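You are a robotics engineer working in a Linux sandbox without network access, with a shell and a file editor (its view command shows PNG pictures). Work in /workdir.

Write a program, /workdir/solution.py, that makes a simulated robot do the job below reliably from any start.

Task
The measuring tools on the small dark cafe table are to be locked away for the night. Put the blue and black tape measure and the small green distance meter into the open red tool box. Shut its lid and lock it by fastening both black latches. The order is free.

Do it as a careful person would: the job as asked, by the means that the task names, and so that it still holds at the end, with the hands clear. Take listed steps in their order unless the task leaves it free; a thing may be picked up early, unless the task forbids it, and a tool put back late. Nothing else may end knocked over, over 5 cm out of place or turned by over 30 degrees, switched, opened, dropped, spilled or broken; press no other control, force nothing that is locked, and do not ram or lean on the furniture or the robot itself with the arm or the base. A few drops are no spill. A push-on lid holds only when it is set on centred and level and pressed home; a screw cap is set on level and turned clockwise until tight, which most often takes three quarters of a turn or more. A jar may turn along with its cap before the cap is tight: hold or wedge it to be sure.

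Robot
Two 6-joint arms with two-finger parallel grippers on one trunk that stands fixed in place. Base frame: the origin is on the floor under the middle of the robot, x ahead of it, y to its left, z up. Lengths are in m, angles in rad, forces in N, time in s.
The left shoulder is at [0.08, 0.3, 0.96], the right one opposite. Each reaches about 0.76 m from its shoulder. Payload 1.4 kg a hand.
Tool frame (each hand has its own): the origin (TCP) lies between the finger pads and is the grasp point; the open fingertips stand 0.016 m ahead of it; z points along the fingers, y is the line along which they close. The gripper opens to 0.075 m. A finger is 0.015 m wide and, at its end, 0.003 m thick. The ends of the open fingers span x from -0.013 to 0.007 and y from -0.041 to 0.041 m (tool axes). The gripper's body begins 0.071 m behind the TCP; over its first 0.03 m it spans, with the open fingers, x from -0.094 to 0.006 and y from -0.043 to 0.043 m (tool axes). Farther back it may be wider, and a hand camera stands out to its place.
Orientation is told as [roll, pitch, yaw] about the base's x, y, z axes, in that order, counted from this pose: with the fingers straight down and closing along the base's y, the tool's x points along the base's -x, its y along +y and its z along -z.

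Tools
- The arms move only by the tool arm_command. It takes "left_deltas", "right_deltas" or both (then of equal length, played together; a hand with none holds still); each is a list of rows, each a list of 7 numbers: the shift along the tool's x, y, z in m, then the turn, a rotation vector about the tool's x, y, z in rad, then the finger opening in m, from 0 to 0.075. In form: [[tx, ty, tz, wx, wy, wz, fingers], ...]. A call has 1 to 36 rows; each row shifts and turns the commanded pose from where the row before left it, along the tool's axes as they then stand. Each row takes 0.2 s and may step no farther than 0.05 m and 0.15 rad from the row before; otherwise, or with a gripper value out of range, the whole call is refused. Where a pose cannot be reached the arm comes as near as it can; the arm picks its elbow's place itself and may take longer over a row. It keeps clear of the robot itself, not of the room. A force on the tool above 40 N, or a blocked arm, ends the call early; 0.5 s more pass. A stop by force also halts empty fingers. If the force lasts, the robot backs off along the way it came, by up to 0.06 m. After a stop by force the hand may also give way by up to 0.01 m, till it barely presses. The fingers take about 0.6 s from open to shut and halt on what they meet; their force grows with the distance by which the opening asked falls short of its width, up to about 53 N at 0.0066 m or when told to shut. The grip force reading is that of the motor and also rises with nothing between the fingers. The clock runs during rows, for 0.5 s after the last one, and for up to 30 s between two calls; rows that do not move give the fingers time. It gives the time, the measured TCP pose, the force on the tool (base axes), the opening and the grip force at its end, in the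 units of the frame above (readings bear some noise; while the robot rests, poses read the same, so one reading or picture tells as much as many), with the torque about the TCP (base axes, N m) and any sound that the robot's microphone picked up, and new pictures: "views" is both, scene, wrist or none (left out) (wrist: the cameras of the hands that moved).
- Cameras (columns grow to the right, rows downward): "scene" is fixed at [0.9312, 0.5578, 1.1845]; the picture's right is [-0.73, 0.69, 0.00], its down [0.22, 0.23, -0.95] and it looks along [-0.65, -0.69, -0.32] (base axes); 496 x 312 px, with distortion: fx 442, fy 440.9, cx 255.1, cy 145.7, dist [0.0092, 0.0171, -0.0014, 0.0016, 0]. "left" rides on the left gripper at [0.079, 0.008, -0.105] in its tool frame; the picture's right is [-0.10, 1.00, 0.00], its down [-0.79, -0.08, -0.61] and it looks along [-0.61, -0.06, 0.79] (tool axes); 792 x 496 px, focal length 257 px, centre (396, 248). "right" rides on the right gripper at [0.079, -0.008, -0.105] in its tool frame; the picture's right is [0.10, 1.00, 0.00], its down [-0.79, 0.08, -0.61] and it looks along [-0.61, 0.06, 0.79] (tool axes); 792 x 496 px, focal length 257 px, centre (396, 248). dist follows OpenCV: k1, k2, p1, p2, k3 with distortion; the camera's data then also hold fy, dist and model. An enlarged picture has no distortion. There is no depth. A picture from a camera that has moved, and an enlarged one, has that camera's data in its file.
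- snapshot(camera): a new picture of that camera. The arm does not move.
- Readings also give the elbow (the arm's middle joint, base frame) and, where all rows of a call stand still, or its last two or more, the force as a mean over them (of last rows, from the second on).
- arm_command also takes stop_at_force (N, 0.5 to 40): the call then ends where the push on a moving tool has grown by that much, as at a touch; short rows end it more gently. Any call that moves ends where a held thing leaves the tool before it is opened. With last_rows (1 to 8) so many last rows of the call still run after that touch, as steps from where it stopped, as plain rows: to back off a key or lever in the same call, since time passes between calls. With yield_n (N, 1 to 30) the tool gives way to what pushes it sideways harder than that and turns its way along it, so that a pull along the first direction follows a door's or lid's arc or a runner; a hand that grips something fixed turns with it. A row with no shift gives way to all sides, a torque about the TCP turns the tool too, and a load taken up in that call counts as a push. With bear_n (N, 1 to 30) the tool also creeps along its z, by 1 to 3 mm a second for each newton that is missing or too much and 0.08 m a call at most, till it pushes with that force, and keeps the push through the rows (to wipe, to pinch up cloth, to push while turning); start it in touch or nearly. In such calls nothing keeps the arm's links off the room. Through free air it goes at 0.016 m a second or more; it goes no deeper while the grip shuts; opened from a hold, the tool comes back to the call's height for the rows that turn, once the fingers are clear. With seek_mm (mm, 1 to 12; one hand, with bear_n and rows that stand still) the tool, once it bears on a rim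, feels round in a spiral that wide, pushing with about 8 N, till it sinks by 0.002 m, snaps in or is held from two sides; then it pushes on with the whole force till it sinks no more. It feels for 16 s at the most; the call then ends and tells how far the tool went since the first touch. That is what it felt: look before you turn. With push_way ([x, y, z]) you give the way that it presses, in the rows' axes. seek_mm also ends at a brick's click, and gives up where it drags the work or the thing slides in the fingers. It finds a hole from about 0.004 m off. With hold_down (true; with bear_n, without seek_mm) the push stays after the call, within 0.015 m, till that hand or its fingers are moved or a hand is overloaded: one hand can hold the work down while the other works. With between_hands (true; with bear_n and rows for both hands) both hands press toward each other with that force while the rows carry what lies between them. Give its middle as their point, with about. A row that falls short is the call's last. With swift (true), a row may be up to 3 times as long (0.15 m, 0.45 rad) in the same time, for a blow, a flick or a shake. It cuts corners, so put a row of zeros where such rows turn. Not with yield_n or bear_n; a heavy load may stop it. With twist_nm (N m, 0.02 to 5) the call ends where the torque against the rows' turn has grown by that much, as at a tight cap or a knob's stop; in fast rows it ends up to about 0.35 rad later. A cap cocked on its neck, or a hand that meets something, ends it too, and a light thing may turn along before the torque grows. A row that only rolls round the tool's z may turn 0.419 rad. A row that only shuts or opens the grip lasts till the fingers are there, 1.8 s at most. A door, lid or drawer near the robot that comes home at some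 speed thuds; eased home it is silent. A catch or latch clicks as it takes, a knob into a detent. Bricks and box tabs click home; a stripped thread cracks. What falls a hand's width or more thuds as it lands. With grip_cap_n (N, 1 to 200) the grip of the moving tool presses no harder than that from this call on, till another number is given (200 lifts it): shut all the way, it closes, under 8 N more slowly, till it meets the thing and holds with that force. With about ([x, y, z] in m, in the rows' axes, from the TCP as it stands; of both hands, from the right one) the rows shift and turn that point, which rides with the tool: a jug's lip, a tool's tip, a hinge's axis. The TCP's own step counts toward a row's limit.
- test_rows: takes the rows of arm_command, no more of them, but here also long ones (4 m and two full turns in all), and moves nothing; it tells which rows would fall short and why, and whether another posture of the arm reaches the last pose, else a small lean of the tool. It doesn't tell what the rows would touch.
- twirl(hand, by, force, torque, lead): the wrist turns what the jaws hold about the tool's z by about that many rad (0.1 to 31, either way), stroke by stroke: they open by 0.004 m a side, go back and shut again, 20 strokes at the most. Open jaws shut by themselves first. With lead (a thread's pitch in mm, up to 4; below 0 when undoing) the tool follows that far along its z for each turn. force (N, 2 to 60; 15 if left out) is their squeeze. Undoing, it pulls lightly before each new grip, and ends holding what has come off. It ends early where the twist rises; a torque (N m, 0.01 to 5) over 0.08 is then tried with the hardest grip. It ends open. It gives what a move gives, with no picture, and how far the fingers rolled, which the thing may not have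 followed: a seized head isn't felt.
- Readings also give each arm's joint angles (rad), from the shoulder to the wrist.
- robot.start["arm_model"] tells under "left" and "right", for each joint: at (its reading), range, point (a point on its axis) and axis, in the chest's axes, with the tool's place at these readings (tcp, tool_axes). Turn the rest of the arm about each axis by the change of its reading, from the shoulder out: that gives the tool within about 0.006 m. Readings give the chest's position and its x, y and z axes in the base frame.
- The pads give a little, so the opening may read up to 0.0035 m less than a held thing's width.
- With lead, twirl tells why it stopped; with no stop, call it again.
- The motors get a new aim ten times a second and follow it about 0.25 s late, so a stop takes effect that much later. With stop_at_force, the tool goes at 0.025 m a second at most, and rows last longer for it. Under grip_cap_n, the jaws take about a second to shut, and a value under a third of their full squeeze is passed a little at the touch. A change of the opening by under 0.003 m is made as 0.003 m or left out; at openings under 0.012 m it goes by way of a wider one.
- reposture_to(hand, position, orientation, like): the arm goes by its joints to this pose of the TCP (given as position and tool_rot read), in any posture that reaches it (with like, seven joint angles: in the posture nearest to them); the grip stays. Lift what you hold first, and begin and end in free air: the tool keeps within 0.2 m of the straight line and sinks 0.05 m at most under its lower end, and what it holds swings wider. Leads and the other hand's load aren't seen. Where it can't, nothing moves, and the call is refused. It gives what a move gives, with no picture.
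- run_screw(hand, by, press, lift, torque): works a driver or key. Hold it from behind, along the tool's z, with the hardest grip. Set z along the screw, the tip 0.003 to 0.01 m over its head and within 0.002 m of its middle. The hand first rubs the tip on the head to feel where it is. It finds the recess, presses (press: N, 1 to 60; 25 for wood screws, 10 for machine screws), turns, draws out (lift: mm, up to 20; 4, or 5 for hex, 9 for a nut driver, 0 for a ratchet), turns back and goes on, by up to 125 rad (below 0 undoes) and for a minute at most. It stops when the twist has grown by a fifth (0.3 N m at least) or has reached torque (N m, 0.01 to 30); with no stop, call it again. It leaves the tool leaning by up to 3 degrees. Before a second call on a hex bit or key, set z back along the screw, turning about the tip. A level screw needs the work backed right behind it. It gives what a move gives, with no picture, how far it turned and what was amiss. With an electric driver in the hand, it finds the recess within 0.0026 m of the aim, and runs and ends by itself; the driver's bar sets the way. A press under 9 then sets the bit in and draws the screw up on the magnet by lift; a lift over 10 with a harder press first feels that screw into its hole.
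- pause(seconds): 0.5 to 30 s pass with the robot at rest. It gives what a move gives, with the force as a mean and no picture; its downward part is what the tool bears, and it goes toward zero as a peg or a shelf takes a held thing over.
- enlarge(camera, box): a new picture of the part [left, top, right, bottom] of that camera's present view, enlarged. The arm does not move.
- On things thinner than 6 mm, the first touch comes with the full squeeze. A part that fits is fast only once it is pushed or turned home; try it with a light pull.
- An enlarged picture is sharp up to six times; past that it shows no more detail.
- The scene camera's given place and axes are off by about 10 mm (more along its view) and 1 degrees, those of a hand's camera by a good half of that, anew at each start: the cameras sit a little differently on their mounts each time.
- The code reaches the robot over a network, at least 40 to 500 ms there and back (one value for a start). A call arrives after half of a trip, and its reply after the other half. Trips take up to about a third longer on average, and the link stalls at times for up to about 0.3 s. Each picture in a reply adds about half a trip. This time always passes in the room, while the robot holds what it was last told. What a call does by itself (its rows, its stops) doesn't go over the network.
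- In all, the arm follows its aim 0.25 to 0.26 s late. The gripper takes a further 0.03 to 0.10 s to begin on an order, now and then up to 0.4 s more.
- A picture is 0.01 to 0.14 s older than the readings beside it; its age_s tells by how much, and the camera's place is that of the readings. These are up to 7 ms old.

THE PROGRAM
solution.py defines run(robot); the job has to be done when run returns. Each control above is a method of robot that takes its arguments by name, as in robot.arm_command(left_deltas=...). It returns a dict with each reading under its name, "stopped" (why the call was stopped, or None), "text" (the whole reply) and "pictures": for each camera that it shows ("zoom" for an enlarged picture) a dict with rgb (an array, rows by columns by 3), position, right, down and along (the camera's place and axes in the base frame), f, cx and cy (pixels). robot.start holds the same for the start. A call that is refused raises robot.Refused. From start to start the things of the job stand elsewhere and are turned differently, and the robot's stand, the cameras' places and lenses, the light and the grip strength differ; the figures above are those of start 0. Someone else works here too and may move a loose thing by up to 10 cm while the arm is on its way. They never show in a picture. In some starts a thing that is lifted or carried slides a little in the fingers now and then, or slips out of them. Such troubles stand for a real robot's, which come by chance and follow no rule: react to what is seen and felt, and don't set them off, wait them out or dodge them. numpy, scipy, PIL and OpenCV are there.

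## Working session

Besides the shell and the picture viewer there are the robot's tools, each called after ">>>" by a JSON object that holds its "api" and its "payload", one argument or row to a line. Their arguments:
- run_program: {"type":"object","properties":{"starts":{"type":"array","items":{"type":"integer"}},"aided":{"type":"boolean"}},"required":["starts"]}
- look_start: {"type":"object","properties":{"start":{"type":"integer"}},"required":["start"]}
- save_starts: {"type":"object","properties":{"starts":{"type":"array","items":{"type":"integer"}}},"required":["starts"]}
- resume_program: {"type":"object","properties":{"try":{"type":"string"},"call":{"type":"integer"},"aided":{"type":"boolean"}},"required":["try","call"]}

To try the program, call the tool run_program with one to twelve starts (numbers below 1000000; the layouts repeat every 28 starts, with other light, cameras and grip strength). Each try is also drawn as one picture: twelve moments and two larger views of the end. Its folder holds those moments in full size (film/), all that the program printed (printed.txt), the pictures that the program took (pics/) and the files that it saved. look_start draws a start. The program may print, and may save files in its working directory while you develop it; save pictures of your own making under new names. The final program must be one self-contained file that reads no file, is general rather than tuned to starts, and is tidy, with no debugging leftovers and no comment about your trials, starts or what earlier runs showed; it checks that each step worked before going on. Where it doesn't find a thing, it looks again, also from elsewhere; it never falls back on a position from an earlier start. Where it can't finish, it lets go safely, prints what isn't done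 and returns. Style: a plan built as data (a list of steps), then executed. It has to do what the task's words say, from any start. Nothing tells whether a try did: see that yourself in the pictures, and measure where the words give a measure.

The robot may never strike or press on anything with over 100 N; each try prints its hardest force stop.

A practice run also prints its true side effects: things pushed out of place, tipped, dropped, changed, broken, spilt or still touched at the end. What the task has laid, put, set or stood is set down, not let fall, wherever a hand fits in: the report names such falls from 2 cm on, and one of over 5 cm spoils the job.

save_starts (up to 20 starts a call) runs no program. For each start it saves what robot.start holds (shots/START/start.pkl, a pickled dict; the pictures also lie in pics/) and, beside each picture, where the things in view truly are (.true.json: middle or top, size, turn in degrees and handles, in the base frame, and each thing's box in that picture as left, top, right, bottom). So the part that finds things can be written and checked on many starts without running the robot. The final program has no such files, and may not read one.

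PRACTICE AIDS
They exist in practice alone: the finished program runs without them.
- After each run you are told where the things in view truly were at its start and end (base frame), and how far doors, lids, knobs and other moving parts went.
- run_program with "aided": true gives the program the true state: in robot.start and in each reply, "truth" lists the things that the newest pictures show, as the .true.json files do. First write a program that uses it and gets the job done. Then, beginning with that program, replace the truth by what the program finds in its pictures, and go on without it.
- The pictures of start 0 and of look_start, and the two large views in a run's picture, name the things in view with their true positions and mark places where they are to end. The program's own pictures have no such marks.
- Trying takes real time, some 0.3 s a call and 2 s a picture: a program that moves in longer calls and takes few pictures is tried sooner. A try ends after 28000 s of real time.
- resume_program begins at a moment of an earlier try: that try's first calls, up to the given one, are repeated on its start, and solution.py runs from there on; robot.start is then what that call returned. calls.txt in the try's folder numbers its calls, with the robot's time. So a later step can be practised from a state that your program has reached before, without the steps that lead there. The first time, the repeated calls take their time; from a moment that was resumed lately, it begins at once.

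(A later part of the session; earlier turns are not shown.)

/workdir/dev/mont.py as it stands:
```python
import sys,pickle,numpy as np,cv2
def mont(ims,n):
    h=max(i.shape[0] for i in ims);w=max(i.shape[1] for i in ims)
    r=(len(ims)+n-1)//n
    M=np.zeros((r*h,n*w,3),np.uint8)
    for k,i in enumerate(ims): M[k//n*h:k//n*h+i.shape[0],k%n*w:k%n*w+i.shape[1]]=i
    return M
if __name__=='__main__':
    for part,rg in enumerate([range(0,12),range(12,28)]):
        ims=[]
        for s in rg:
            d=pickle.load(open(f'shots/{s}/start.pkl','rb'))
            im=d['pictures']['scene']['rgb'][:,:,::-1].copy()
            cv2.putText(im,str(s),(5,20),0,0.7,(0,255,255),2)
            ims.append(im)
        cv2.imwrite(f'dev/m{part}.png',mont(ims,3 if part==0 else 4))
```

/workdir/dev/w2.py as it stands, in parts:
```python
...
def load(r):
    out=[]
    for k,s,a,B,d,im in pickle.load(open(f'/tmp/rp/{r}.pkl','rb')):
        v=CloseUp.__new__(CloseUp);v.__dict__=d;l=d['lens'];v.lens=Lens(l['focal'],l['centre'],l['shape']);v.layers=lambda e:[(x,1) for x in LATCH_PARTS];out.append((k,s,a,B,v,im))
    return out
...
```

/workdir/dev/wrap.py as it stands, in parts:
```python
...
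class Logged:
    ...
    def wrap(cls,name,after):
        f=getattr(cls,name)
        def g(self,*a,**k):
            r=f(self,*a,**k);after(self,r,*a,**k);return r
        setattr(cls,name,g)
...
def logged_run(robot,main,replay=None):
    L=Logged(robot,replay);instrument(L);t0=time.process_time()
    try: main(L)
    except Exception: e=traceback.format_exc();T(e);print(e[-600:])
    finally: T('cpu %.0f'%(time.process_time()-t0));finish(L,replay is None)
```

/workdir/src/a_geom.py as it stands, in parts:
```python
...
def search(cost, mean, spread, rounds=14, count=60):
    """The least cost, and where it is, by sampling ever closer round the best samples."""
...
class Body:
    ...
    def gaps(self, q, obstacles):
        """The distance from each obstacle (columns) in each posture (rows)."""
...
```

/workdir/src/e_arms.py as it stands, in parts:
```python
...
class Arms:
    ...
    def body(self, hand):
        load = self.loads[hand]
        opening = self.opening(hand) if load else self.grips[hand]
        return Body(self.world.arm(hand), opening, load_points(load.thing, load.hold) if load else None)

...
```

>>> {"api": "run_program", "payload": {
  "starts": [23,24,25,26,27,28,29,30,31,32],
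  "aided": true
}}

```text
start 23: the program ran to its end; ended at 253 s after 104 calls; force stops 0; side effects: none; picture: runs/018_start23/film.png
truly, at the start (base frame, m): tape measure middle [0.285, -0.016, 0.768], turned -67.0 degrees; laser distance meter middle [0.4, 0.095, 0.749], turned -98.0 degrees; red tool box lid middle [0.58, -0.198, 1.009], turned to 78.0 degrees (shut 0.0, open 100.0); red tool box first latch middle [0.442, 0.042, 0.863], turned to 80.0 degrees (shut 0.0, open 80.0); red tool box second latch middle [0.34, -0.06, 0.863], turned to 80.0 degrees (shut 0.0, open 80.0); work glove middle [0.579, 0.265, 0.764]; measure key middle [0.385, 0.097, 0.768], slid to -0.0 (shut 0.0, open 0.004); red tool box middle [0.495, -0.113, 0.81], turned -135.0 degrees; work glove middle [0.657, 0.344, 0.764]; chipboard offcut middle [0.697, 0.244, 0.743], turned 137.0 degrees; open screw box middle [0.68, 0.128, 0.809], turned 135.0 degrees; open screw box middle [0.784, 0.207, 0.804], turned -130.0 degrees
truly, at the end (base frame, m): tape measure middle [0.568, -0.099, 0.774], turned -28.0 degrees; red tool box lid middle [0.495, -0.113, 0.911], turned to -0.0 degrees (shut 0.0, open 100.0); red tool box first latch middle [0.455, 0.029, 0.885], turned to 0.0 degrees (shut 0.0, open 80.0); red tool box second latch middle [0.353, -0.073, 0.885], turned to 0.0 degrees (shut 0.0, open 80.0); black flask middle [0.472, -0.745, 1.015], turned 135.0 degrees; red tool box middle [0.495, -0.113, 0.81], turned -135.0 degrees; work glove middle [0.579, 0.265, 0.764]
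truly, parts that move: red tool box lid turns from 0 (shut) to 100 (open) degrees: 78 at the start, -0 to 78 on the way, -0 at the end; red tool box first latch turns from 0 (shut) to 80 (open) degrees: 80 at the start, 0 to 80 on the way, 0 at the end; red tool box second latch turns from 0 (shut) to 80 (open) degrees: 80 at the start, 0 to 80 on the way, 0 at the end; measure key slides from 0 (shut) to 4 (open) mm: -0 at the start, -0 to -0 on the way, -0 at the end
Both tools are in the box, its lid is shut and both latches are fastened.

start 24: the program ran to its end; ended at 250 s after 107 calls; force stops 0; side effects: none; picture: runs/018_start24/film.png
truly, at the start (base frame, m): tape measure middle [0.262, 0.083, 0.768], turned 70.0 degrees; laser distance meter middle [0.298, 0.215, 0.749], turned -178.0 degrees; red tool box lid middle [0.58, -0.127, 1.009], turned to 78.0 degrees (shut 0.0, open 100.0); red tool box first latch middle [0.442, 0.113, 0.863], turned to 80.0 degrees (shut 0.0, open 80.0); red tool box second latch middle [0.34, 0.011, 0.863], turned to 80.0 degrees (shut 0.0, open 80.0); measure key middle [0.298, 0.23, 0.768], slid to -0.0 (shut 0.0, open 0.004); work glove middle [0.579, 0.335, 0.764]; red tool box middle [0.495, -0.042, 0.81], turned -135.0 degrees; work glove middle [0.657, 0.415, 0.764]; open screw box middle [0.68, 0.199, 0.809], turned 135.0 degrees; chipboard offcut middle [0.697, 0.315, 0.743], turned 137.0 degrees; masking tape roll middle [0.771, -0.361, 0.924], turned 135.0 degrees; crumpled cloth middle [0.688, -0.559, 0.902], turned 165.0 degrees; open screw box middle [0.784, 0.277, 0.804], turned -130.0 degrees; black flask middle [0.472, -0.674, 1.015], turned 135.0 degrees
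truly, at the end (base frame, m): tape measure middle [0.506, 0.017, 0.774], turned -116.0 degrees; laser distance meter middle [0.553, -0.043, 0.755], turned -63.0 degrees; red tool box lid middle [0.495, -0.042, 0.911], turned to -0.0 degrees (shut 0.0, open 100.0); red tool box first latch middle [0.455, 0.099, 0.885], turned to 0.0 degrees (shut 0.0, open 80.0); red tool box second latch middle [0.353, -0.003, 0.885], turned to 0.0 degrees (shut 0.0, open 80.0); black flask middle [0.472, -0.674, 1.015], turned 135.0 degrees; work glove middle [0.579, 0.335, 0.764]
truly, parts that move: red tool box lid turns from 0 (shut) to 100 (open) degrees: 78 at the start, -0 to 78 on the way, -0 at the end; red tool box first latch turns from 0 (shut) to 80 (open) degrees: 80 at the start, -0 to 80 on the way, 0 at the end; red tool box second latch turns from 0 (shut) to 80 (open) degrees: 80 at the start, -0 to 80 on the way, 0 at the end; measure key slides from 0 (shut) to 4 (open) mm: -0 at the start, -0 to -0 on the way, -0 at the end
shut the lid: no free way for the arm
Both tools are in the box, its lid is shut and both latches are fastened.

start 25: the program ran to its end; ended at 248 s after 107 calls; force stops 0; side effects: none; picture: runs/018_start25/film.png
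truly, at the start (base frame, m): tape measure middle [0.32, 0.0, 0.768], turned 3.0 degrees; laser distance meter middle [0.417, 0.092, 0.749], turned -153.0 degrees; red tool box lid middle [0.615, -0.162, 1.009], turned to 78.0 degrees (shut 0.0, open 100.0); red tool box first latch middle [0.477, 0.077, 0.863], turned to 80.0 degrees (shut 0.0, open 80.0); red tool box second latch middle [0.375, -0.024, 0.863], turned to 80.0 degrees (shut 0.0, open 80.0); measure key middle [0.41, 0.105, 0.768], slid to -0.0 (shut 0.0, open 0.004); work glove middle [0.614, 0.3, 0.764]; red tool box middle [0.53, -0.078, 0.81], turned -135.0 degrees; work glove middle [0.692, 0.379, 0.764]; open screw box middle [0.715, 0.164, 0.809], turned 135.0 degrees; chipboard offcut middle [0.732, 0.279, 0.743], turned 137.0 degrees; masking tape roll middle [0.806, -0.396, 0.888], turned 135.0 degrees; masking tape roll middle [0.806, -0.396, 0.924], turned 135.0 degrees; open screw box middle [0.82, 0.242, 0.804], turned -130.0 degrees; black flask middle [0.507, -0.709, 1.015], turned 135.0 degrees; crumpled cloth middle [0.723, -0.595, 0.902], turned 165.0 degrees
truly, at the end (base frame, m): tape measure middle [0.543, -0.035, 0.774], turned 45.0 degrees; laser distance meter middle [0.544, -0.133, 0.755], turned -135.0 degrees; red tool box lid middle [0.53, -0.077, 0.911], turned to -0.0 degrees (shut 0.0, open 100.0); red tool box first latch middle [0.49, 0.064, 0.885], turned to 0.0 degrees (shut 0.0, open 80.0); red tool box second latch middle [0.389, -0.038, 0.885], turned to 0.0 degrees (shut 0.0, open 80.0); black flask middle [0.507, -0.709, 1.015], turned 135.0 degrees
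truly, parts that move: red tool box lid turns from 0 (shut) to 100 (open) degrees: 78 at the start, -0 to 78 on the way, -0 at the end; red tool box first latch turns from 0 (shut) to 80 (open) degrees: 80 at the start, -0 to 80 on the way, 0 at the end; red tool box second latch turns from 0 (shut) to 80 (open) degrees: 80 at the start, -0 to 80 on the way, 0 at the end; measure key slides from 0 (shut) to 4 (open) mm: -0 at the start, -0 to -0 on the way, -0 at the end
Both tools are in the box, its lid is shut and both latches are fastened.

start 26: the program ran to its end; ended at 284 s after 105 calls; force stops 0; side effects: none; picture: runs/018_start26/film.png
truly, at the start (base frame, m): tape measure middle [0.337, 0.047, 0.768], turned 28.0 degrees; laser distance meter middle [0.421, 0.155, 0.749], turned 8.0 degrees; red tool box lid middle [0.65, -0.127, 1.009], turned to 78.0 degrees (shut 0.0, open 100.0); red tool box first latch middle [0.512, 0.113, 0.863], turned to 80.0 degrees (shut 0.0, open 80.0); red tool box second latch middle [0.411, 0.011, 0.863], turned to 80.0 degrees (shut 0.0, open 80.0); measure key middle [0.423, 0.14, 0.768], slid to -0.0 (shut 0.0, open 0.004); work glove middle [0.65, 0.335, 0.764]; red tool box middle [0.566, -0.042, 0.81], turned -135.0 degrees; work glove middle [0.728, 0.415, 0.764]; open screw box middle [0.751, 0.199, 0.809], turned 135.0 degrees; chipboard offcut middle [0.767, 0.315, 0.743], turned 137.0 degrees; black flask middle [0.542, -0.674, 1.015], turned 135.0 degrees; masking tape roll middle [0.841, -0.361, 0.888], turned 135.0 degrees; crumpled cloth middle [0.759, -0.559, 0.902], turned 165.0 degrees; masking tape roll middle [0.841, -0.361, 0.924], turned 135.0 degrees
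truly, at the end (base frame, m): tape measure middle [0.646, -0.02, 0.774], turned 23.0 degrees; red tool box lid middle [0.566, -0.042, 0.911], turned to -0.0 degrees (shut 0.0, open 100.0); red tool box first latch middle [0.526, 0.1, 0.885], turned to 0.0 degrees (shut 0.0, open 80.0); red tool box second latch middle [0.424, -0.002, 0.885], turned to 0.0 degrees (shut 0.0, open 80.0); black flask middle [0.542, -0.674, 1.015], turned 135.0 degrees
truly, parts that move: red tool box lid turns from 0 (shut) to 100 (open) degrees: 78 at the start, -0 to 78 on the way, -0 at the end; red tool box first latch turns from 0 (shut) to 80 (open) degrees: 80 at the start, -0 to 80 on the way, 0 at the end; red tool box second latch turns from 0 (shut) to 80 (open) degrees: 80 at the start, 0 to 80 on the way, 0 at the end; measure key slides from 0 (shut) to 4 (open) mm: -0 at the start, -0 to -0 on the way, -0 at the end
Both tools are in the box, its lid is shut and both latches are fastened.

start 27: the program ran to its end; ended at 297 s after 115 calls; force stops 0; side effects: none; picture: runs/018_start27/film.png
truly, at the start (base frame, m): tape measure middle [0.313, 0.12, 0.768], turned -125.0 degrees; laser distance meter middle [0.424, 0.054, 0.749], turned 30.0 degrees; red tool box lid middle [0.65, -0.198, 1.009], turned to 78.0 degrees (shut 0.0, open 100.0); red tool box first latch middle [0.512, 0.042, 0.863], turned to 80.0 degrees (shut 0.0, open 80.0); red tool box second latch middle [0.411, -0.06, 0.863], turned to 80.0 degrees (shut 0.0, open 80.0); red tool box middle [0.566, -0.113, 0.81], turned -135.0 degrees; work glove middle [0.65, 0.265, 0.764]; measure key middle [0.431, 0.041, 0.768], slid to -0.0 (shut 0.0, open 0.004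); work glove middle [0.728, 0.344, 0.764]; chipboard offcut middle [0.767, 0.244, 0.743], turned 137.0 degrees; open screw box middle [0.751, 0.128, 0.809], turned 135.0 degrees
truly, at the end (base frame, m): tape measure middle [0.575, -0.13, 0.774], turned -88.0 degrees; laser distance meter middle [0.564, -0.194, 0.789], turned 13.0 degrees; red tool box lid middle [0.566, -0.113, 0.911], turned to -0.0 degrees (shut 0.0, open 100.0); red tool box first latch middle [0.526, 0.029, 0.885], turned to 0.0 degrees (shut 0.0, open 80.0); red tool box second latch middle [0.424, -0.073, 0.885], turned to 0.0 degrees (shut 0.0, open 80.0)
truly, parts that move: red tool box lid turns from 0 (shut) to 100 (open) degrees: 78 at the start, -0 to 78 on the way, -0 at the end; red tool box first latch turns from 0 (shut) to 80 (open) degrees: 80 at the start, 0 to 80 on the way, 0 at the end; red tool box second latch turns from 0 (shut) to 80 (open) degrees: 80 at the start, -0 to 80 on the way, 0 at the end; measure key slides from 0 (shut) to 4 (open) mm: -0 at the start, -0 to -0 on the way, -0 at the end
Both tools are in the box, its lid is shut and both latches are fastened.

start 28: the program ran to its end; ended at 246 s after 105 calls; force stops 0; side effects: none; picture: runs/018_start28/film.png
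truly, at the start (base frame, m): tape measure middle [0.264, 0.06, 0.768], turned 178.0 degrees; laser distance meter middle [0.328, 0.107, 0.749], turned -135.0 degrees; red tool box lid middle [0.615, -0.162, 1.009], turned to 78.0 degrees (shut 0.0, open 100.0); red tool box first latch middle [0.477, 0.077, 0.863], turned to 80.0 degrees (shut 0.0, open 80.0); red tool box second latch middle [0.375, -0.024, 0.863], turned to 80.0 degrees (shut 0.0, open 80.0); measure key middle [0.317, 0.118, 0.768], slid to -0.0 (shut 0.0, open 0.004); work glove middle [0.614, 0.3, 0.764]; red tool box middle [0.53, -0.078, 0.81], turned -135.0 degrees; work glove middle [0.692, 0.379, 0.764]; open screw box middle [0.715, 0.164, 0.809], turned 135.0 degrees; chipboard offcut middle [0.732, 0.279, 0.743], turned 137.0 degrees; open screw box middle [0.82, 0.242, 0.804], turned -130.0 degrees; black flask middle [0.507, -0.709, 1.015], turned 135.0 degrees; crumpled cloth middle [0.723, -0.595, 0.902], turned 165.0 degrees
truly, at the end (base frame, m): tape measure middle [0.521, -0.161, 0.774], turned -109.0 degrees; red tool box lid middle [0.53, -0.077, 0.911], turned to -0.0 degrees (shut 0.0, open 100.0); red tool box first latch middle [0.49, 0.064, 0.885], turned to 0.0 degrees (shut 0.0, open 80.0); red tool box second latch middle [0.389, -0.038, 0.885], turned to 0.1 degrees (shut 0.0, open 80.0); black flask middle [0.507, -0.709, 1.015], turned 135.0 degrees; work glove middle [0.614, 0.3, 0.764]
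truly, parts that move: red tool box lid turns from 0 (shut) to 100 (open) degrees: 78 at the start, -0 to 78 on the way, -0 at the end; red tool box first latch turns from 0 (shut) to 80 (open) degrees: 80 at the start, -0 to 80 on the way, 0 at the end; red tool box second latch turns from 0 (shut) to 80 (open) degrees: 80 at the start, 0.1 to 80 on the way, 0.1 at the end; measure key slides from 0 (shut) to 4 (open) mm: -0 at the start, -0 to -0 on the way, -0 at the end
Both tools are in the box, its lid is shut and both latches are fastened.

start 29: the program ran to its end; ended at 268 s after 108 calls; force stops 0; side effects: none; picture: runs/018_start29/film.png
truly, at the start (base frame, m): tape measure middle [0.317, 0.025, 0.768], turned -19.0 degrees; laser distance meter middle [0.398, 0.165, 0.749], turned -3.0 degrees; red tool box lid middle [0.615, -0.162, 1.009], turned to 78.0 degrees (shut 0.0, open 100.0); red tool box first latch middle [0.477, 0.077, 0.863], turned to 80.0 degrees (shut 0.0, open 80.0); red tool box second latch middle [0.375, -0.024, 0.863], turned to 80.0 degrees (shut 0.0, open 80.0); measure key middle [0.397, 0.15, 0.768], slid to -0.0 (shut 0.0, open 0.004); work glove middle [0.614, 0.3, 0.764]; red tool box middle [0.53, -0.078, 0.81], turned -135.0 degrees; work glove middle [0.692, 0.379, 0.764]; open screw box middle [0.715, 0.164, 0.809], turned 135.0 degrees; chipboard offcut middle [0.732, 0.279, 0.743], turned 137.0 degrees; open screw box middle [0.82, 0.242, 0.804], turned -130.0 degrees; black flask middle [0.507, -0.709, 1.015], turned 135.0 degrees; crumpled cloth middle [0.723, -0.595, 0.902], turned 165.0 degrees
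truly, at the end (base frame, m): tape measure middle [0.522, 0.002, 0.774], turned 93.0 degrees; red tool box lid middle [0.53, -0.077, 0.911], turned to -0.0 degrees (shut 0.0, open 100.0); red tool box first latch middle [0.49, 0.064, 0.885], turned to 0.0 degrees (shut 0.0, open 80.0); red tool box second latch middle [0.389, -0.038, 0.885], turned to 0.0 degrees (shut 0.0, open 80.0); black flask middle [0.507, -0.709, 1.015], turned 135.0 degrees
truly, parts that move: red tool box lid turns from 0 (shut) to 100 (open) degrees: 78 at the start, -0 to 78 on the way, -0 at the end; red tool box first latch turns from 0 (shut) to 80 (open) degrees: 80 at the start, 0 to 80 on the way, 0 at the end; red tool box second latch turns from 0 (shut) to 80 (open) degrees: 80 at the start, 0 to 80 on the way, 0 at the end; measure key slides from 0 (shut) to 4 (open) mm: -0 at the start, -0 to -0 on the way, -0 at the end
Both tools are in the box, its lid is shut and both latches are fastened.

start 30: the program ran to its end; ended at 319 s after 141 calls; force stops 0; side effects: none; picture: runs/018_start30/film.png
truly, at the start (base frame, m): tape measure middle [0.497, 0.069, 0.768], turned -116.0 degrees; laser distance meter middle [0.438, 0.132, 0.749], turned -55.0 degrees; red tool box lid middle [0.686, -0.162, 1.009], turned to 78.0 degrees (shut 0.0, open 100.0); red tool box first latch middle [0.548, 0.077, 0.863], turned to 80.0 degrees (shut 0.0, open 80.0); red tool box second latch middle [0.446, -0.024, 0.863], turned to 80.0 degrees (shut 0.0, open 80.0); measure key middle [0.426, 0.123, 0.768], slid to -0.0 (shut 0.0, open 0.004); work glove middle [0.685, 0.3, 0.764]; red tool box middle [0.601, -0.078, 0.81], turned -135.0 degrees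; work glove middle [0.763, 0.379, 0.764]; open screw box middle [0.786, 0.164, 0.809], turned 135.0 degrees; chipboard offcut middle [0.803, 0.279, 0.743], turned 137.0 degrees
truly, at the end (base frame, m): tape measure middle [0.593, -0.129, 0.774], turned 136.0 degrees; laser distance meter middle [0.656, -0.065, 0.755], turned -131.0 degrees; red tool box lid middle [0.601, -0.078, 0.911], turned to -0.0 degrees (shut 0.0, open 100.0); red tool box first latch middle [0.561, 0.064, 0.885], turned to 0.0 degrees (shut 0.0, open 80.0); red tool box second latch middle [0.459, -0.038, 0.885], turned to 0.1 degrees (shut 0.0, open 80.0)
truly, parts that move: red tool box lid turns from 0 (shut) to 100 (open) degrees: 78 at the start, -0 to 78 on the way, -0 at the end; red tool box first latch turns from 0 (shut) to 80 (open) degrees: 80 at the start, 0 to 80 on the way, 0 at the end; red tool box second latch turns from 0 (shut) to 80 (open) degrees: 80 at the start, 0.1 to 80 on the way, 0.1 at the end; measure key slides from 0 (shut) to 4 (open) mm: -0 at the start, -0 to -0 on the way, -0 at the end
Both tools are in the box, its lid is shut and both latches are fastened.

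start 31: the program ran to its end; ended at 283 s after 103 calls; force stops 0; side effects: none; picture: runs/018_start31/film.png
truly, at the start (base frame, m): tape measure middle [0.343, 0.064, 0.768], turned 92.0 degrees; laser distance meter middle [0.26, 0.006, 0.749], turned 61.0 degrees; red tool box lid middle [0.58, -0.198, 1.009], turned to 78.0 degrees (shut 0.0, open 100.0); red tool box first latch middle [0.442, 0.042, 0.863], turned to 80.0 degrees (shut 0.0, open 80.0); red tool box second latch middle [0.34, -0.06, 0.863], turned to 80.0 degrees (shut 0.0, open 80.0); work glove middle [0.579, 0.265, 0.764]; red tool box middle [0.495, -0.113, 0.81], turned -135.0 degrees; work glove middle [0.657, 0.344, 0.764]; measure key middle [0.273, -0.002, 0.768], slid to -0.0 (shut 0.0, open 0.004); chipboard offcut middle [0.697, 0.244, 0.743], turned 137.0 degrees; open screw box middle [0.68, 0.128, 0.809], turned 135.0 degrees; open screw box middle [0.784, 0.207, 0.804], turned -130.0 degrees
truly, at the end (base frame, m): tape measure middle [0.555, -0.104, 0.774], turned 139.0 degrees; red tool box lid middle [0.496, -0.115, 0.911], turned to -0.0 degrees (shut 0.0, open 100.0); red tool box first latch middle [0.454, 0.025, 0.885], turned to 0.0 degrees (shut 0.0, open 80.0); red tool box second latch middle [0.354, -0.078, 0.885], turned to 0.0 degrees (shut 0.0, open 80.0); black flask middle [0.472, -0.745, 1.015], turned 135.0 degrees; work glove middle [0.579, 0.265, 0.764]; red tool box middle [0.497, -0.116, 0.81], turned -134.0 degrees
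truly, parts that move: red tool box lid turns from 0 (shut) to 100 (open) degrees: 78 at the start, -0 to 78 on the way, -0 at the end; red tool box first latch turns from 0 (shut) to 80 (open) degrees: 80 at the start, -0 to 80 on the way, 0 at the end; red tool box second latch turns from 0 (shut) to 80 (open) degrees: 80 at the start, -0 to 80 on the way, 0 at the end; measure key slides from 0 (shut) to 4 (open) mm: -0 at the start, -0 to -0 on the way, -0 at the end
Both tools are in the box, its lid is shut and both latches are fastened.

start 32: the program ran to its end; ended at 252 s after 116 calls; force stops 0; side effects: none; picture: runs/018_start32/film.png
truly, at the start (base frame, m): tape measure middle [0.312, 0.024, 0.768], turned -160.0 degrees; laser distance meter middle [0.39, 0.214, 0.749], turned -103.0 degrees; red tool box lid middle [0.615, -0.162, 1.009], turned to 78.0 degrees (shut 0.0, open 100.0); red tool box first latch middle [0.477, 0.077, 0.863], turned to 80.0 degrees (shut 0.0, open 80.0); red tool box second latch middle [0.375, -0.024, 0.863], turned to 80.0 degrees (shut 0.0, open 80.0); measure key middle [0.375, 0.218, 0.768], slid to -0.0 (shut 0.0, open 0.004); work glove middle [0.614, 0.3, 0.764]; red tool box middle [0.53, -0.078, 0.81], turned -135.0 degrees; work glove middle [0.692, 0.379, 0.764]; open screw box middle [0.715, 0.164, 0.809], turned 135.0 degrees; chipboard offcut middle [0.732, 0.279, 0.743], turned 137.0 degrees; masking tape roll middle [0.806, -0.396, 0.888], turned 135.0 degrees; masking tape roll middle [0.806, -0.396, 0.924], turned 135.0 degrees; open screw box middle [0.82, 0.242, 0.804], turned -130.0 degrees; black flask middle [0.507, -0.709, 1.015], turned 135.0 degrees;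 crumpled cloth middle [0.723, -0.595, 0.902], turned 165.0 degrees
truly, at the end (base frame, m): tape measure middle [0.551, -0.018, 0.774], turned -137.0 degrees; laser distance meter middle [0.565, -0.105, 0.755], turned 134.0 degrees; red tool box lid middle [0.53, -0.077, 0.911], turned to -0.0 degrees (shut 0.0, open 100.0); red tool box first latch middle [0.49, 0.064, 0.885], turned to 0.0 degrees (shut 0.0, open 80.0); red tool box second latch middle [0.389, -0.038, 0.885], turned to 0.1 degrees (shut 0.0, open 80.0); black flask middle [0.507, -0.709, 1.015], turned 135.0 degrees
truly, parts that move: red tool box lid turns from 0 (shut) to 100 (open) degrees: 78 at the start, -0 to 78 on the way, -0 at the end; red tool box first latch turns from 0 (shut) to 80 (open) degrees: 80 at the start, 0 to 80 on the way, 0 at the end; red tool box second latch turns from 0 (shut) to 80 (open) degrees: 80 at the start, 0.1 to 80 on the way, 0.1 at the end; measure key slides from 0 (shut) to 4 (open) mm: -0 at the start, -0 to -0 on the way, -0 at the end
put the distance meter into the box: the distance meter is no longer where it was
Both tools are in the box, its lid is shut and both latches are fastened.
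```

```bash
cd /workdir && python3 dev/sm.py 018 14 | cut -c1-220
```

```text
018_start23 calls 104 cpu 41 lllrrRr tr0.50r tr0.53r sh0.80 tr0.45r pa0.31 | latch 20.6/18.4 -3.3/0.1 1.8/0.1 19.7/16.9 3.7/0.1 1.7/0.1 | maxe 38.0
     #45 MOVED tape measure [-9. 18. 1.] -1
     #46 MOVED tape measure [-12. 19. 43.] -3
     #47 MOVED tape measure [ 271. -140. 89.] 28
     #49 MOVED tape measure [ 18. -4. -37.] -3
     #50 MOVED tape measure [ 9. 9. -70.] 0
     #51 MOVED tape measure [ 11. 18. -17.] 2
018_start24 calls 107 cpu 40 lllrrr tr0.29l sh0.75 tr0.37l pa0.38 | latch -3.1/0.1 -3.3/0.0 1.4/0.0 5.5/0.1 4.6/0.0 1.5/0.0 | maxe 9.0
     #59 PRINT shut the lid: no free way for the arm
018_start25 calls 107 cpu 42 lllrrr tr0.76r tr0.84r sh1.16 tr0.81l pa0.46 | latch -2.0/0.1 -3.1/0.0 2.2/0.0 22.5/18.4 4.4/0.0 1.9/0.0 | maxe 18.0
018_start26 calls 105 cpu 32 lllrrr tr0.23l sh0.92 tr0.77l pa0.73 | latch -3.0/0.1 -4.2/0.0 1.8/0.0 16.9/13.0 2.0/0.1 1.9/0.1 | maxe 56.0
     #3 discover t left True [ 0.94 660.38] at [223. 98. 33.] up2 err [ 2. -1. 0.] 7
     #44 MOVED tape measure [ 33. -16. 0.] -5
     #46 MOVED laser distance meter [-51. -22. -37.] 8
     #47 MOVED laser distance meter [-24. -3. -28.] -1
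     #50 confirm d left True [ 0.81 2371.39] at [-29. -51. 20.] up2 err [79. 24. 0.] -36
018_start27 calls 115 cpu 48 lllrrr tr0.46r tr0.51r sh1.36 tr1.32r pa1.03 | latch 12.6/13.0 -1.4/0.1 1.7/0.1 15.1/13.0 -0.1/0.0 2.2/0.0 | maxe 61.0
     #19 discover t left True [0. 0.] at [343. 14. 33.] up2 err [ 1. -0. 0.] -1
     #22 confirm t right True [ 0.78 542.89] at [344. 16. 33.] up2 err [-1. -1. 0.] 8
     #46 confirm t right True [ 0.88 2981.53] at [-18. -2. 39.] up2 err [2. 2. 0.] -12
     #58 MOVED tape measure [28. 5. 0.] 5
     #61 MOVED tape measure [-26. -11. 0.] -6
     #61 MOVED laser distance meter [-29. -36. -24.] -10
     #66 confirm d right True [ 0.81 3793.82] at [-34. 28. 20.] up2 err [ 6. 37. -34.] -7
018_start28 calls 105 cpu 38 lllrrr tr0.48r tr0.44r sh0.98 tr0.54r pa0.43 | latch -0.7/0.1 -1.8/0.0 1.9/0.0 24.5/21.8 1.1/0.1 1.9/0.1 | maxe 10.0
018_start29 calls 108 cpu 35 lllrrRr tr0.35r tr0.34r sh0.95 tr0.70l pa0.66 | latch 17.3/16.2 -2.3/0.1 1.9/0.1 23.7/20.7 2.6/0.1 1.9/0.1 | maxe 13.0
018_start30 calls 141 cpu 57 lllrrr tr0.69l> st0.09 tr0.35r tr0.35r sh1.30 tr0.87l> st0.09 tr0.44r pa0.28 | latch 26.3/24.8 -1.1/0.1 1.9/0.1 15.8/14.0 0.2/0.1 2.4/0.1 | maxe 25.0
018_start31 calls 103 cpu 43 lllrrr tr0.40r tr0.41r sh1.36 tr0.99r pa0.47 | latch -2.4/0.1 -2.3/0.0 1.8/0.0 15.8/13.7 0.2/0.0 2.0/0.0 | maxe 11.0
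     #35 confirm t right True [ 0.92 2307.3 ] at [-25. -49. 39.] up2 err [-7. 6. 0.] 3
018_start32 calls 116 cpu 39 lllrrr tr0.21l sh0.93 tr0.67l tr0.65l pa0.60 | latch 21.6/18.1 -1.6/0.1 2.1/0.1 25.6/21.6 1.7/0.1 1.7/0.1 | maxe 14.0
     #15 confirm d left True [ 0.62 2104.51] at [ 306. -122. 14.] up2 err [ 9. 11. 0.] 0
     #17 confirm d left True [ 0.59 1919.35] at [ 308. -124. 14.] up2 err [10. 14. 0.] 1
     #39 confirm d left True [ 0.91 3997.93] at [ 310. -103. 14.] up2 err [-7. 0. 0.] -1
     #39 PRINT put the distance meter into the box: the distance meter is no longer where it was
```

```bash
cd /workdir && for a in "23 41 54" "26 36 51" "27 49 67"; do set -- $a; echo "== $1"; sed -e 's/  */ /g' -e 's/ box \[.*//' runs/018_start$1/trace.txt | awk -v a="^#$2 " -v b="^#$3 " '$0~a{p=1} $0~b{p=0} p' | cut -c1-140; done
```

```text
== 23
#41 look right True [37. 0.95 1.6 ]
 confirm t right True [ 0.77 470.95] at [217. 81. 34.] up2 err [-1. -0. 1.] 0
 confirm t right True [ 0.77 470.45] at [218. 81. 34.] up2 err [-1. -0. 1.] 0
#42 t106 r n4 p[27.68 0.76 81.52] F[-0.3 0.4 1.5] o0.0611 <pack/take> e[ 0 -1 0] 0
#43 t108 r n5 p[27.71 0.88 77.28] F[ 1.2 -0.6 0.5] o0.0611 <pack/take> e[ 0 -1 -2] 0
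#44 t109 r n2 p[27.79 0.92 77.48] F[ 0.1 -2.1 -0.2] o0.0611 <pack/take> e[ 1 0 -1] 0
#45 t111 r n1 p[27.8 0.98 77.5 ] F[1.8 2.2 0.2] o0.0316 <pack/take>
 plan_packing 0.31 [ 0.6 0.9 1.44 0.51 1.93 -1.82]
MOVED tape measure [-9. 18. 1.] -1
#46 t113 r n5 p[27.29 2.07 82.16] F[ 0. 0. -2.2] o0.0313 <put/set_down> e[-1 2 -3] 1
MOVED tape measure [-12. 19. 43.] -3
#47 t115 r n5 p[26.04 3.83 86.6 ] F[ 0.8 1.5 -4.3] o0.0313 <put/set_down> e[ 1 -1 -8] 0
MOVED tape measure [ 271. -140. 89.] 28
#48 t119 r n15 p[ 51.64 -10.33 95.84] F[ 0.8 1.8 -4.1] o0.0313 <put/set_down>
#49 look right True [62. 1. 4.41]
MOVED tape measure [ 18. -4. -37.] -3
#50 t121 r n5 p[ 53.16 -10.98 92.06] F[-0.2 0.9 -0.8] o0.0313 <put/set_down> e[-3 -1 5] 1
MOVED tape measure [ 9. 9. -70.] 0
#51 t123 r n5 p[ 54.54 -10.34 85.26] F[-4.2 -3.1 -1.8] o0.0313 <put/set_down> e[ 1 -1 -3] 1
MOVED tape measure [ 11. 18. -17.] 2
#52 t125 r n7 p[55.98 -9.04 83.34] F[-2.4 0.1 6.6] o0.0313 <put/set_down> e[18 1 38] 6
#53 t127 r n7 p[56.08 -8.98 83.2 ] F[-2.4 0.7 8.9] o0.0313 <put/set_down> e[18 1 36] 6
== 26
#36 t100 l n4 p[41.66 14.86 75.38] F[-3.4 0.7 1.6] o0.075 <pack/take> e[-2 -1 -1] 1
#37 t102 l n2 p[42.09 15.02 75.55] F[ 0.7 -1.3 0.2] o0.075 <pack/take> e[3 1 1] 1
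#38 t104 l n1 p[41.99 15. 75.52] F[-0.9 -0.4 2. ] o0.0495 <pack/take>
 plan_packing 0.73 [ 0.68 1.35 0.63 0.82 1.89 -1.97]
#39 t106 l n4 p[41.42 15.29 79.1 ] F[ 0.3 -0.1 -3.4] o0.0495 <put/set_down> e[-4 2 -4] 1
#40 t114 l n36 p[57.77 0.48 95.87] F[ 4.1 -3.2 0.9] o0.0495 <put/set_down>
#41 t116 l n4 p[57.04 -1.6 94.32] F[-4.5 4.1 -2.4] o0.0495 <put/set_down>
#42 look left True [57. 0.98 2.39]
#43 t119 l n4 p[57.54 -1.46 90.06] F[ 0.7 0.6 -0.4] o0.0495 <put/set_down> e[ 0 -1 3] 1
#44 t121 l n7 p[58.73 -1.32 83.74] F[-7.1 5.3 -0.3] o0.0495 <put/set_down> e[3 0 1] 1
MOVED tape measure [ 33. -16. 0.] -5
#45 t124 l n8 p[61.69 -2.78 83.2 ] F[-8.3 6.3 7.7] o0.0495 <put/set_down> e[22 -9 56] 9
#46 t125 l n3 p[61.73 -2.68 83.17] F[-7.5 4.4 7.9] o0.0495 <put/set_down> e[23 -8 55] 9
MOVED laser distance meter [-51. -22. -37.] 8
#47 t127 l n1 p[60.44 -2.48 80.12] F[-8.1 6.7 4.4] o0.0636 <put/set_down>
MOVED laser distance meter [-24. -3. -28.] -1
#48 t130 l n8 p[59.49 0.34 84.45] F[-2.5 2.5 -0.9] o0.0635 <put/set_down> e[ -8 4 -27] 4
#49 t132 l n5 p[60.87 -0.26 92.59] F[ 4.9 -5.5 -0.2] o0.0635 <put/set_down> e[ 2 2 -4] 0
#50 look left True [61. 1. 1.87]
 confirm d left True [ 0.81 2371.39] at [-29. -51. 20.] up2 err [79. 24. 0.] -36
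== 27
#49 look right True [35. 0.91 0.54]
 confirm d right True [ 0.86 4041.3 ] at [218. -16. 14.] up2 err [-1. -2. 0.] -0
 confirm d right True [ 0.86 4040.14] at [218. -16. 14.] up2 err [-1. -2. 0.] -0
#50 t136 r n4 p[41.96 5.98 79.69] F[-3.3 -6.4 0.2] o0.0747 <pack/take> e[1 3 1] 0
#51 t138 r n4 p[42.35 5.26 76.44] F[ 4. 4.5 -1.9] o0.0747 <pack/take> e[ 0 -2 -2] 1
#52 t140 r n2 p[42.22 5.41 76.47] F[ 2. 3.1 -1.1] o0.0747 <pack/take> e[-1 0 -1] 0
#53 t142 r n1 p[42.2 5.45 76.49] F[ 0.2 -0.1 -0.3] o0.0516 <pack/take>
 plan_packing 1.03 [ 0.49 1.22 0.85 0.89 1.89 -1.33]
#54 t144 r n4 p[41.61 5.75 79.9 ] F[ 3.5 7.1 -2.8] o0.0516 <put/set_down> e[-3 -3 -6] 1
#55 t149 r n18 p[ 55.96 -13.36 94.64] F[0.9 0.4 0.5] o0.0516 <put/set_down>
#56 look right True [48. 0.9 2.82]
#57 t152 r n4 p[ 55.83 -13.83 89.51] F[-0.2 1. 1. ] o0.0516 <put/set_down> e[0 1 2] 0
#58 t154 r n8 p[ 56.39 -14.74 83.19] F[6. 2.8 0.6] o0.0513 <put/set_down> e[ 0 0 -1] 1
MOVED tape measure [28. 5. 0.] 5
#59 t158 r n14 p[ 60.14 -13.43 83.33] F[ 1.7 1.7 11.6] o0.051 <put/set_down> e[19 -5 61] 7
#60 t160 r n5 p[ 60.11 -13.38 83.25] F[-4.9 -3.3 14.9] o0.051 <put/set_down> e[19 -5 60] 7
#61 t161 r n1 p[ 59.03 -12.65 78.76] F[0.6 0. 3.1] o0.0642 <put/set_down>
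MOVED tape measure [-26. -11. 0.] -6
MOVED laser distance meter [-29. -36. -24.] -10
#62 t165 r n12 p[ 55.01 -16.89 83.24] F[-9.2 -5.9 -0.4] o0.0642 <put/set_down> e[ -9 -1 -17] 3
#63 t167 r n5 p[ 56.01 -17.28 89.98] F[8.9 4.8 0.2] o0.0642 <put/set_down> e[ 0 -1 0] 0
#64 t169 r n3 p[ 55.6 -16.79 95.01] F[-0.2 -0.6 -2. ] o0.0642 <put/set_down> e[2 0 1] 0
#65 t170 r n3 p[ 54.32 -16.35 100.03] F[4.6 2.6 1.4] o0.0642 <put/set_down> e[1 0 1] 0
#66 look right True [93. 0.94 3.38]
 confirm d right True [ 0.81 3793.82] at [-34. 28. 20.] up2 err [ 6. 37. -34.] -7
```

```bash
cd /workdir && ls runs/018_start23/ov runs/018_start26/ov runs/018_start27/ov | tr '\n' ' '; cat dev/mm.py
```

```text
runs/018_start23/ov: 003l.jpg 005l.jpg 007l.jpg 011r.jpg 013r.jpg 015r.jpg 017r.jpg 019r.jpg 026r.jpg 035r.jpg 038r.jpg 041r.jpg 049r.jpg 057r.jpg 060r.jpg 065r.jpg 066s.jpg 075l.jpg 077l.jpg 082l.jpg 085l.jpg 087l.jpg 089l.jpg 095l.jpg 100l.jpg  runs/018_start26/ov: 003l.jpg 005l.jpg 007l.jpg 011l.jpg 014l.jpg 021l.jpg 030l.jpg 034l.jpg 042l.jpg 050l.jpg 054r.jpg 056r.jpg 058r.jpg 060r.jpg 065r.jpg 066s.jpg 075l.jpg 077l.jpg 083l.jpg 086l.jpg 088l.jpg 090l.jpg 095l.jpg 100l.jpg  runs/018_start27/ov: 003l.jpg 005l.jpg 007l.jpg 008l.jpg 009s.jpg 013l.jpg 015l.jpg 017l.jpg 019l.jpg 022r.jpg 024r.jpg 026r.jpg 028r.jpg 031r.jpg 037r.jpg 046r.jpg 049r.jpg 056r.jpg 066r.jpg 071r.jpg 072s.jpg 077r.jpg 078s.jpg 087l.jpg 089l.jpg 095l.jpg 098l.jpg 100l.jpg 102l.jpg 107l.jpg 110l.jpg import sys,cv2; sys.path.insert(0,'/workdir/dev')
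from mont import mont
n=int(sys.argv[1]); sc=float(sys.argv[2])
ims=[]
for f in sys.argv[3:]:
    im=cv2.imread(f); im=cv2.resize(im,None,fx=sc,fy=sc,interpolation=cv2.INTER_AREA if sc<1 else cv2.INTER_CUBIC)
    cv2.putText(im,f.split('/')[-1][:-4],(5,15),0,0.5,(0,255,255),1); ims.append(im)
cv2.imwrite('/workdir/dev/m.png',mont(ims,n))
```

```bash
cd /workdir && python3 dev/mm.py 3 0.7 runs/018_start23/ov/{041r,049r,057r}.jpg runs/018_start26/ov/{034l,042l,050l}.jpg runs/018_start27/ov/{049r,056r,066r}.jpg
```

```text
(no output)
```

View /workdir/dev/m.png

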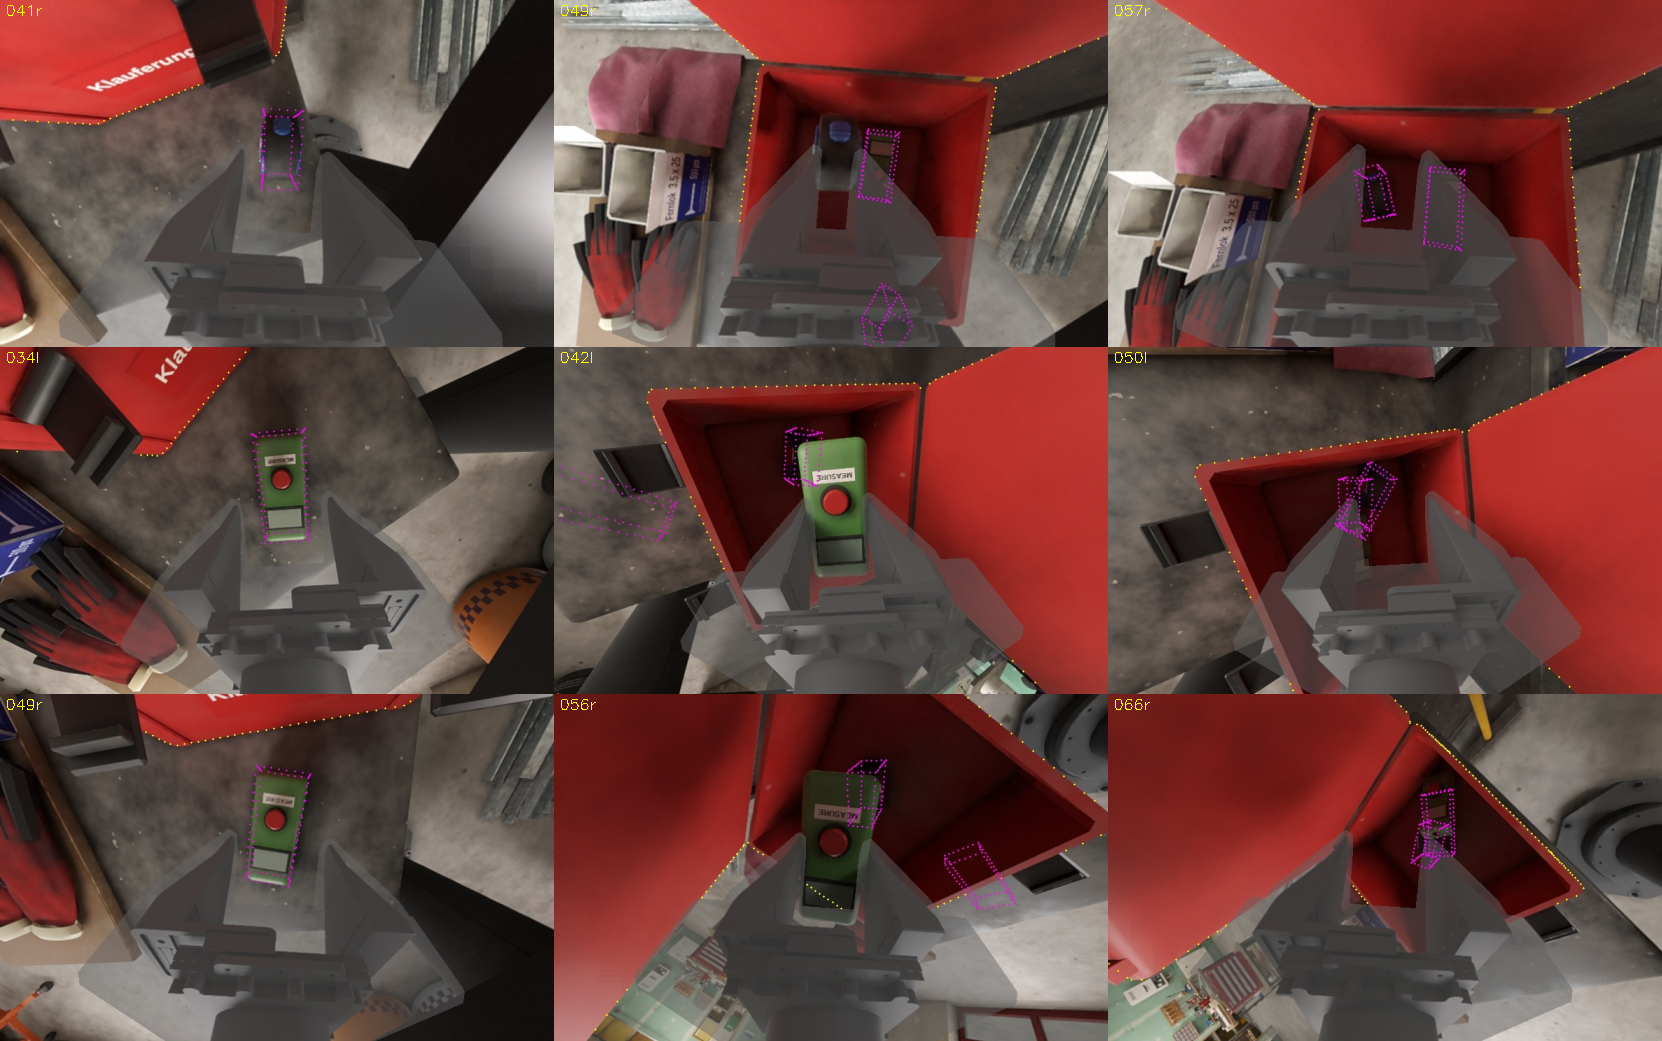

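```bash
cd /workdir && python3 - <<'E'
import glob,re,numpy as np,collections
D=collections.defaultdict(list)
for f in glob.glob('runs/01[678]_*/trace.txt'):
    for l in open(f):
        m=re.search(r'^#(\d+).*o([\d.]+) .*<(.*)> e\[(.*?)\] (\d+)',l)
        if m: e=np.array(m.group(4).split(),float);D[m.group(3)].append((np.linalg.norm(e),e[2],f.split('/')[1][1:].replace('_start',':')+'#'+m.group(1)))
for k,v in D.items():
    v.sort(reverse=True);print(k,len(v),np.percentile([x[0] for x in v],[50,95]).round(),[(int(a),int(b),c) for a,b,c in v[:12] if a>13])
E
sed -e 's/  */ /g' -e 's/ box \[.*//' runs/018_start30/trace.txt | grep -B3 -A3 -E 'e\[.*(2[0-9]|1[5-9])' | cut -c1-130 | head -40
```

```text
survey/look_from 10 [1. 2.] []
pack/take 173 [2. 6.] [(13, -13, '17:22#25')]
put/set_down 471 [ 3. 13.] [(64, 61, '18:27#59'), (63, 60, '18:27#60'), (60, 56, '18:26#45'), (60, 55, '18:26#46'), (42, 38, '18:23#52'), (40, 36, '18:23#53'), (28, -27, '18:26#48'), (28, -25, '18:30#82'), (20, -14, '17:20#42'), (19, 19, '18:30#88'), (19, -17, '18:27#62'), (18, -18, '18:25#21')]
shut_lid 118 [3. 7.] []
fasten/hold_box 69 [2. 4.] []
fasten 101 [2. 4.] []
fasten/press_latch 128 [2. 4.] []
inspect_latch/look_from 37 [2. 4.] []
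clear_hands/release_box 25 [ 8. 13.] [(14, -14, '18:26#102'), (13, -13, '18:27#112'), (13, -13, '18:25#104')]
clear_hands 14 [2. 7.] []
recover 6 [2. 3.] []
inspect/look_from 2 [2. 2.] []
take/survey 1 [1. 1.] []
find 1 [0. 0.] []
#80 t185 r n2 p[42.71 18.57 78.96] F[-5. -6.2 1.1] o0.0608 <pack/take> e[-1 0 -1] 0
#81 t186 r n1 p[42.64 18.59 78.96] F[-5.5 -5.4 1.4] o0.032 <pack/take>
 plan_packing 0.28 [ 0.52 1.21 0.8 1.01 1.88 -1.9 ]
#82 t188 r n5 p[40.41 16.63 80.58] F[ 2.5 0.7 -3. ] o0.032 <put/set_down> e[ -6 -12 -25] 4
#83 t190 r n5 p[39.76 17.55 87.18] F[ 2.9 3.6 -3.3] o0.032 <put/set_down> e[-1 1 0] 0
#84 t198 r n36 p[58.79 -7.91 95.94] F[ 8.6 7.4 -1.8] o0.032 <put/set_down>
#85 t199 r n3 p[58.97 -8.67 95.8 ] F[ 1.4 2.2 -0.8] o0.032 <put/set_down>
#86 look right True [70. 0.94 2.21]
#87 t201 r n5 p[ 59.91 -10.33 89.78] F[-2.2 -1.2 -2.3] o0.032 <put/set_down> e[ 0 -1 -13] 1
#88 t203 r n6 p[ 60.47 -10.47 87.02] F[-7.5 -5.2 -2.1] o0.032 <put/set_down> e[ 4 2 19] 2
#89 t205 r n8 p[ 58.91 -10.39 79.09] F[-7.6 -4.6 -0.9] o0.032 <put/set_down> e[ 2 -1 2] 1
#90 t207 r n5 p[ 58.56 -10.34 78.39] F[6.8 5.3 0.9] o0.032 <put/set_down> e[-2 0 -5] 1
#91 t208 r n1 p[ 58.46 -10.4 78.29] F[3. 2.2 0.8] o0.0488 <put/set_down>
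```

```bash
cd /workdir && sed -e 's/  */ /g' -e 's/ box \[.*//' runs/018_start24/trace.txt | awk '/^#49 /{p=1} /^#68 /{p=0} p' | cut -c1-140; cd dev; export OMP_NUM_THREADS=1 OPENBLAS_NUM_THREADS=1; cat > z2.py <<'E'
from lib import *
import os,lib
exec(open('/workdir/dev/wrap.py').read());os.chdir('/tmp/rp')
log=pickle.load(open(f'/workdir/runs/018_start24/log.pkl','rb'))[:66]
_w=way_between
def wb(body,obs,a,b):
    try: return _w(body,obs,a,b)
    except Stuck:
        print(a,b,body.gaps([a,b],obs)*1000);pickle.dump((body,obs,a,b),open('/tmp/wb.pkl','wb'));raise
lib.way_between=wb
try: logged_run(None,run,log)
except SystemExit as e: print(e)
E
python3 z2.py
```

```text
#49 t114 l n7 p[50.47 -0.32 89.34] F[ 2.8 -3.4 -0.3] o0.049 <put/set_down> e[2 0 2] 1
#50 t116 l n3 p[50.29 -0.07 94.43] F[ 5. -4.1 1.1] o0.049 <put/set_down> e[-1 -2 3] 0
#51 look left True [59. 0.98 0.25]
 confirm t left True [ 0.92 2618.99] at [ 34. -49. 39.] up2 err [-0. 0. 0.] -2
#52 t122 l n28 p[22.9 40.32 98.26] F[2.7 0.2 0.6] o0.049 <shut_lid>
#53 t124 r n5 p[ 22.17 -39.47 100.24] F[ 0.7 -1.3 2.3] o0.075 <survey/look_from> e[ 0 0 -2] 1
#54 t127 r n15 p[28.06 -2.37 98.04] F[-1.4 -1.5 1.2] o0.075 <survey/look_from>
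#55 look right True [56. 0.84 6.04]
#56 t130 r n10 p[ 34.19 6.44 101.88] F[-2.3 -2.7 -1. ] o0.075 <survey/look_from>
#57 look right True [102. 0.81 2.09]
#58 t136 r n21 p[ 33.98 7.04 100.54] F[-1.2 -4.1 -1.3] o0.075 <survey/look_from>
#59 look right True [28. 0.82 0.46]
PRINT shut the lid: no free way for the arm
#60 look scene True [104. 1. 0.08]
#61 t149 r n33 p[ 43.44 -25.2 106.99] F[-1.3 1.5 0.1] o0.075 <shut_lid>
#62 look right False [63. 0.63 1. ]
#63 look scene True [99. 1. 0.07]
#64 t151 r n5 p[ 45.71 -22.8 106.95] F[-3.9 1.8 -0.3] o0.075 <shut_lid> e[-2 0 -2] 1
#65 t153 r n5 p[ 48.73 -19.94 107.35] F[-4.1 -0.7 -0.2] o0.075 <shut_lid> e[0 1 1] 0
#66 t160 r n33 p[37.54 -8.01 94.1 ] F[0. 0.2 0.3] o0.075 <shut_lid> e[-3 -1 -6] 2
#67 t165 r n21 p[ 33.29 -12.61 94.6 ] F[ 3.1 1.5 -0.4] o0.075 <shut_lid> e[6 0 7] 2
[ 1.03  0.22  1.65  0.62  1.62 -1.17] [-0.32 -0.07  2.33 -0.7   0.18 -0.16] [[244.1  330.82 249.2  285.49 181.48  91.38 193.81 237.38 234.71  96.55 140.87 209.39 134.05  83.66]
 [226.29 539.23 415.6   19.91 258.68 114.42 558.9  613.62 500.64 173.34  36.59  88.37 351.94 279.6 ]]
shut the lid: no free way for the arm
replay over
```

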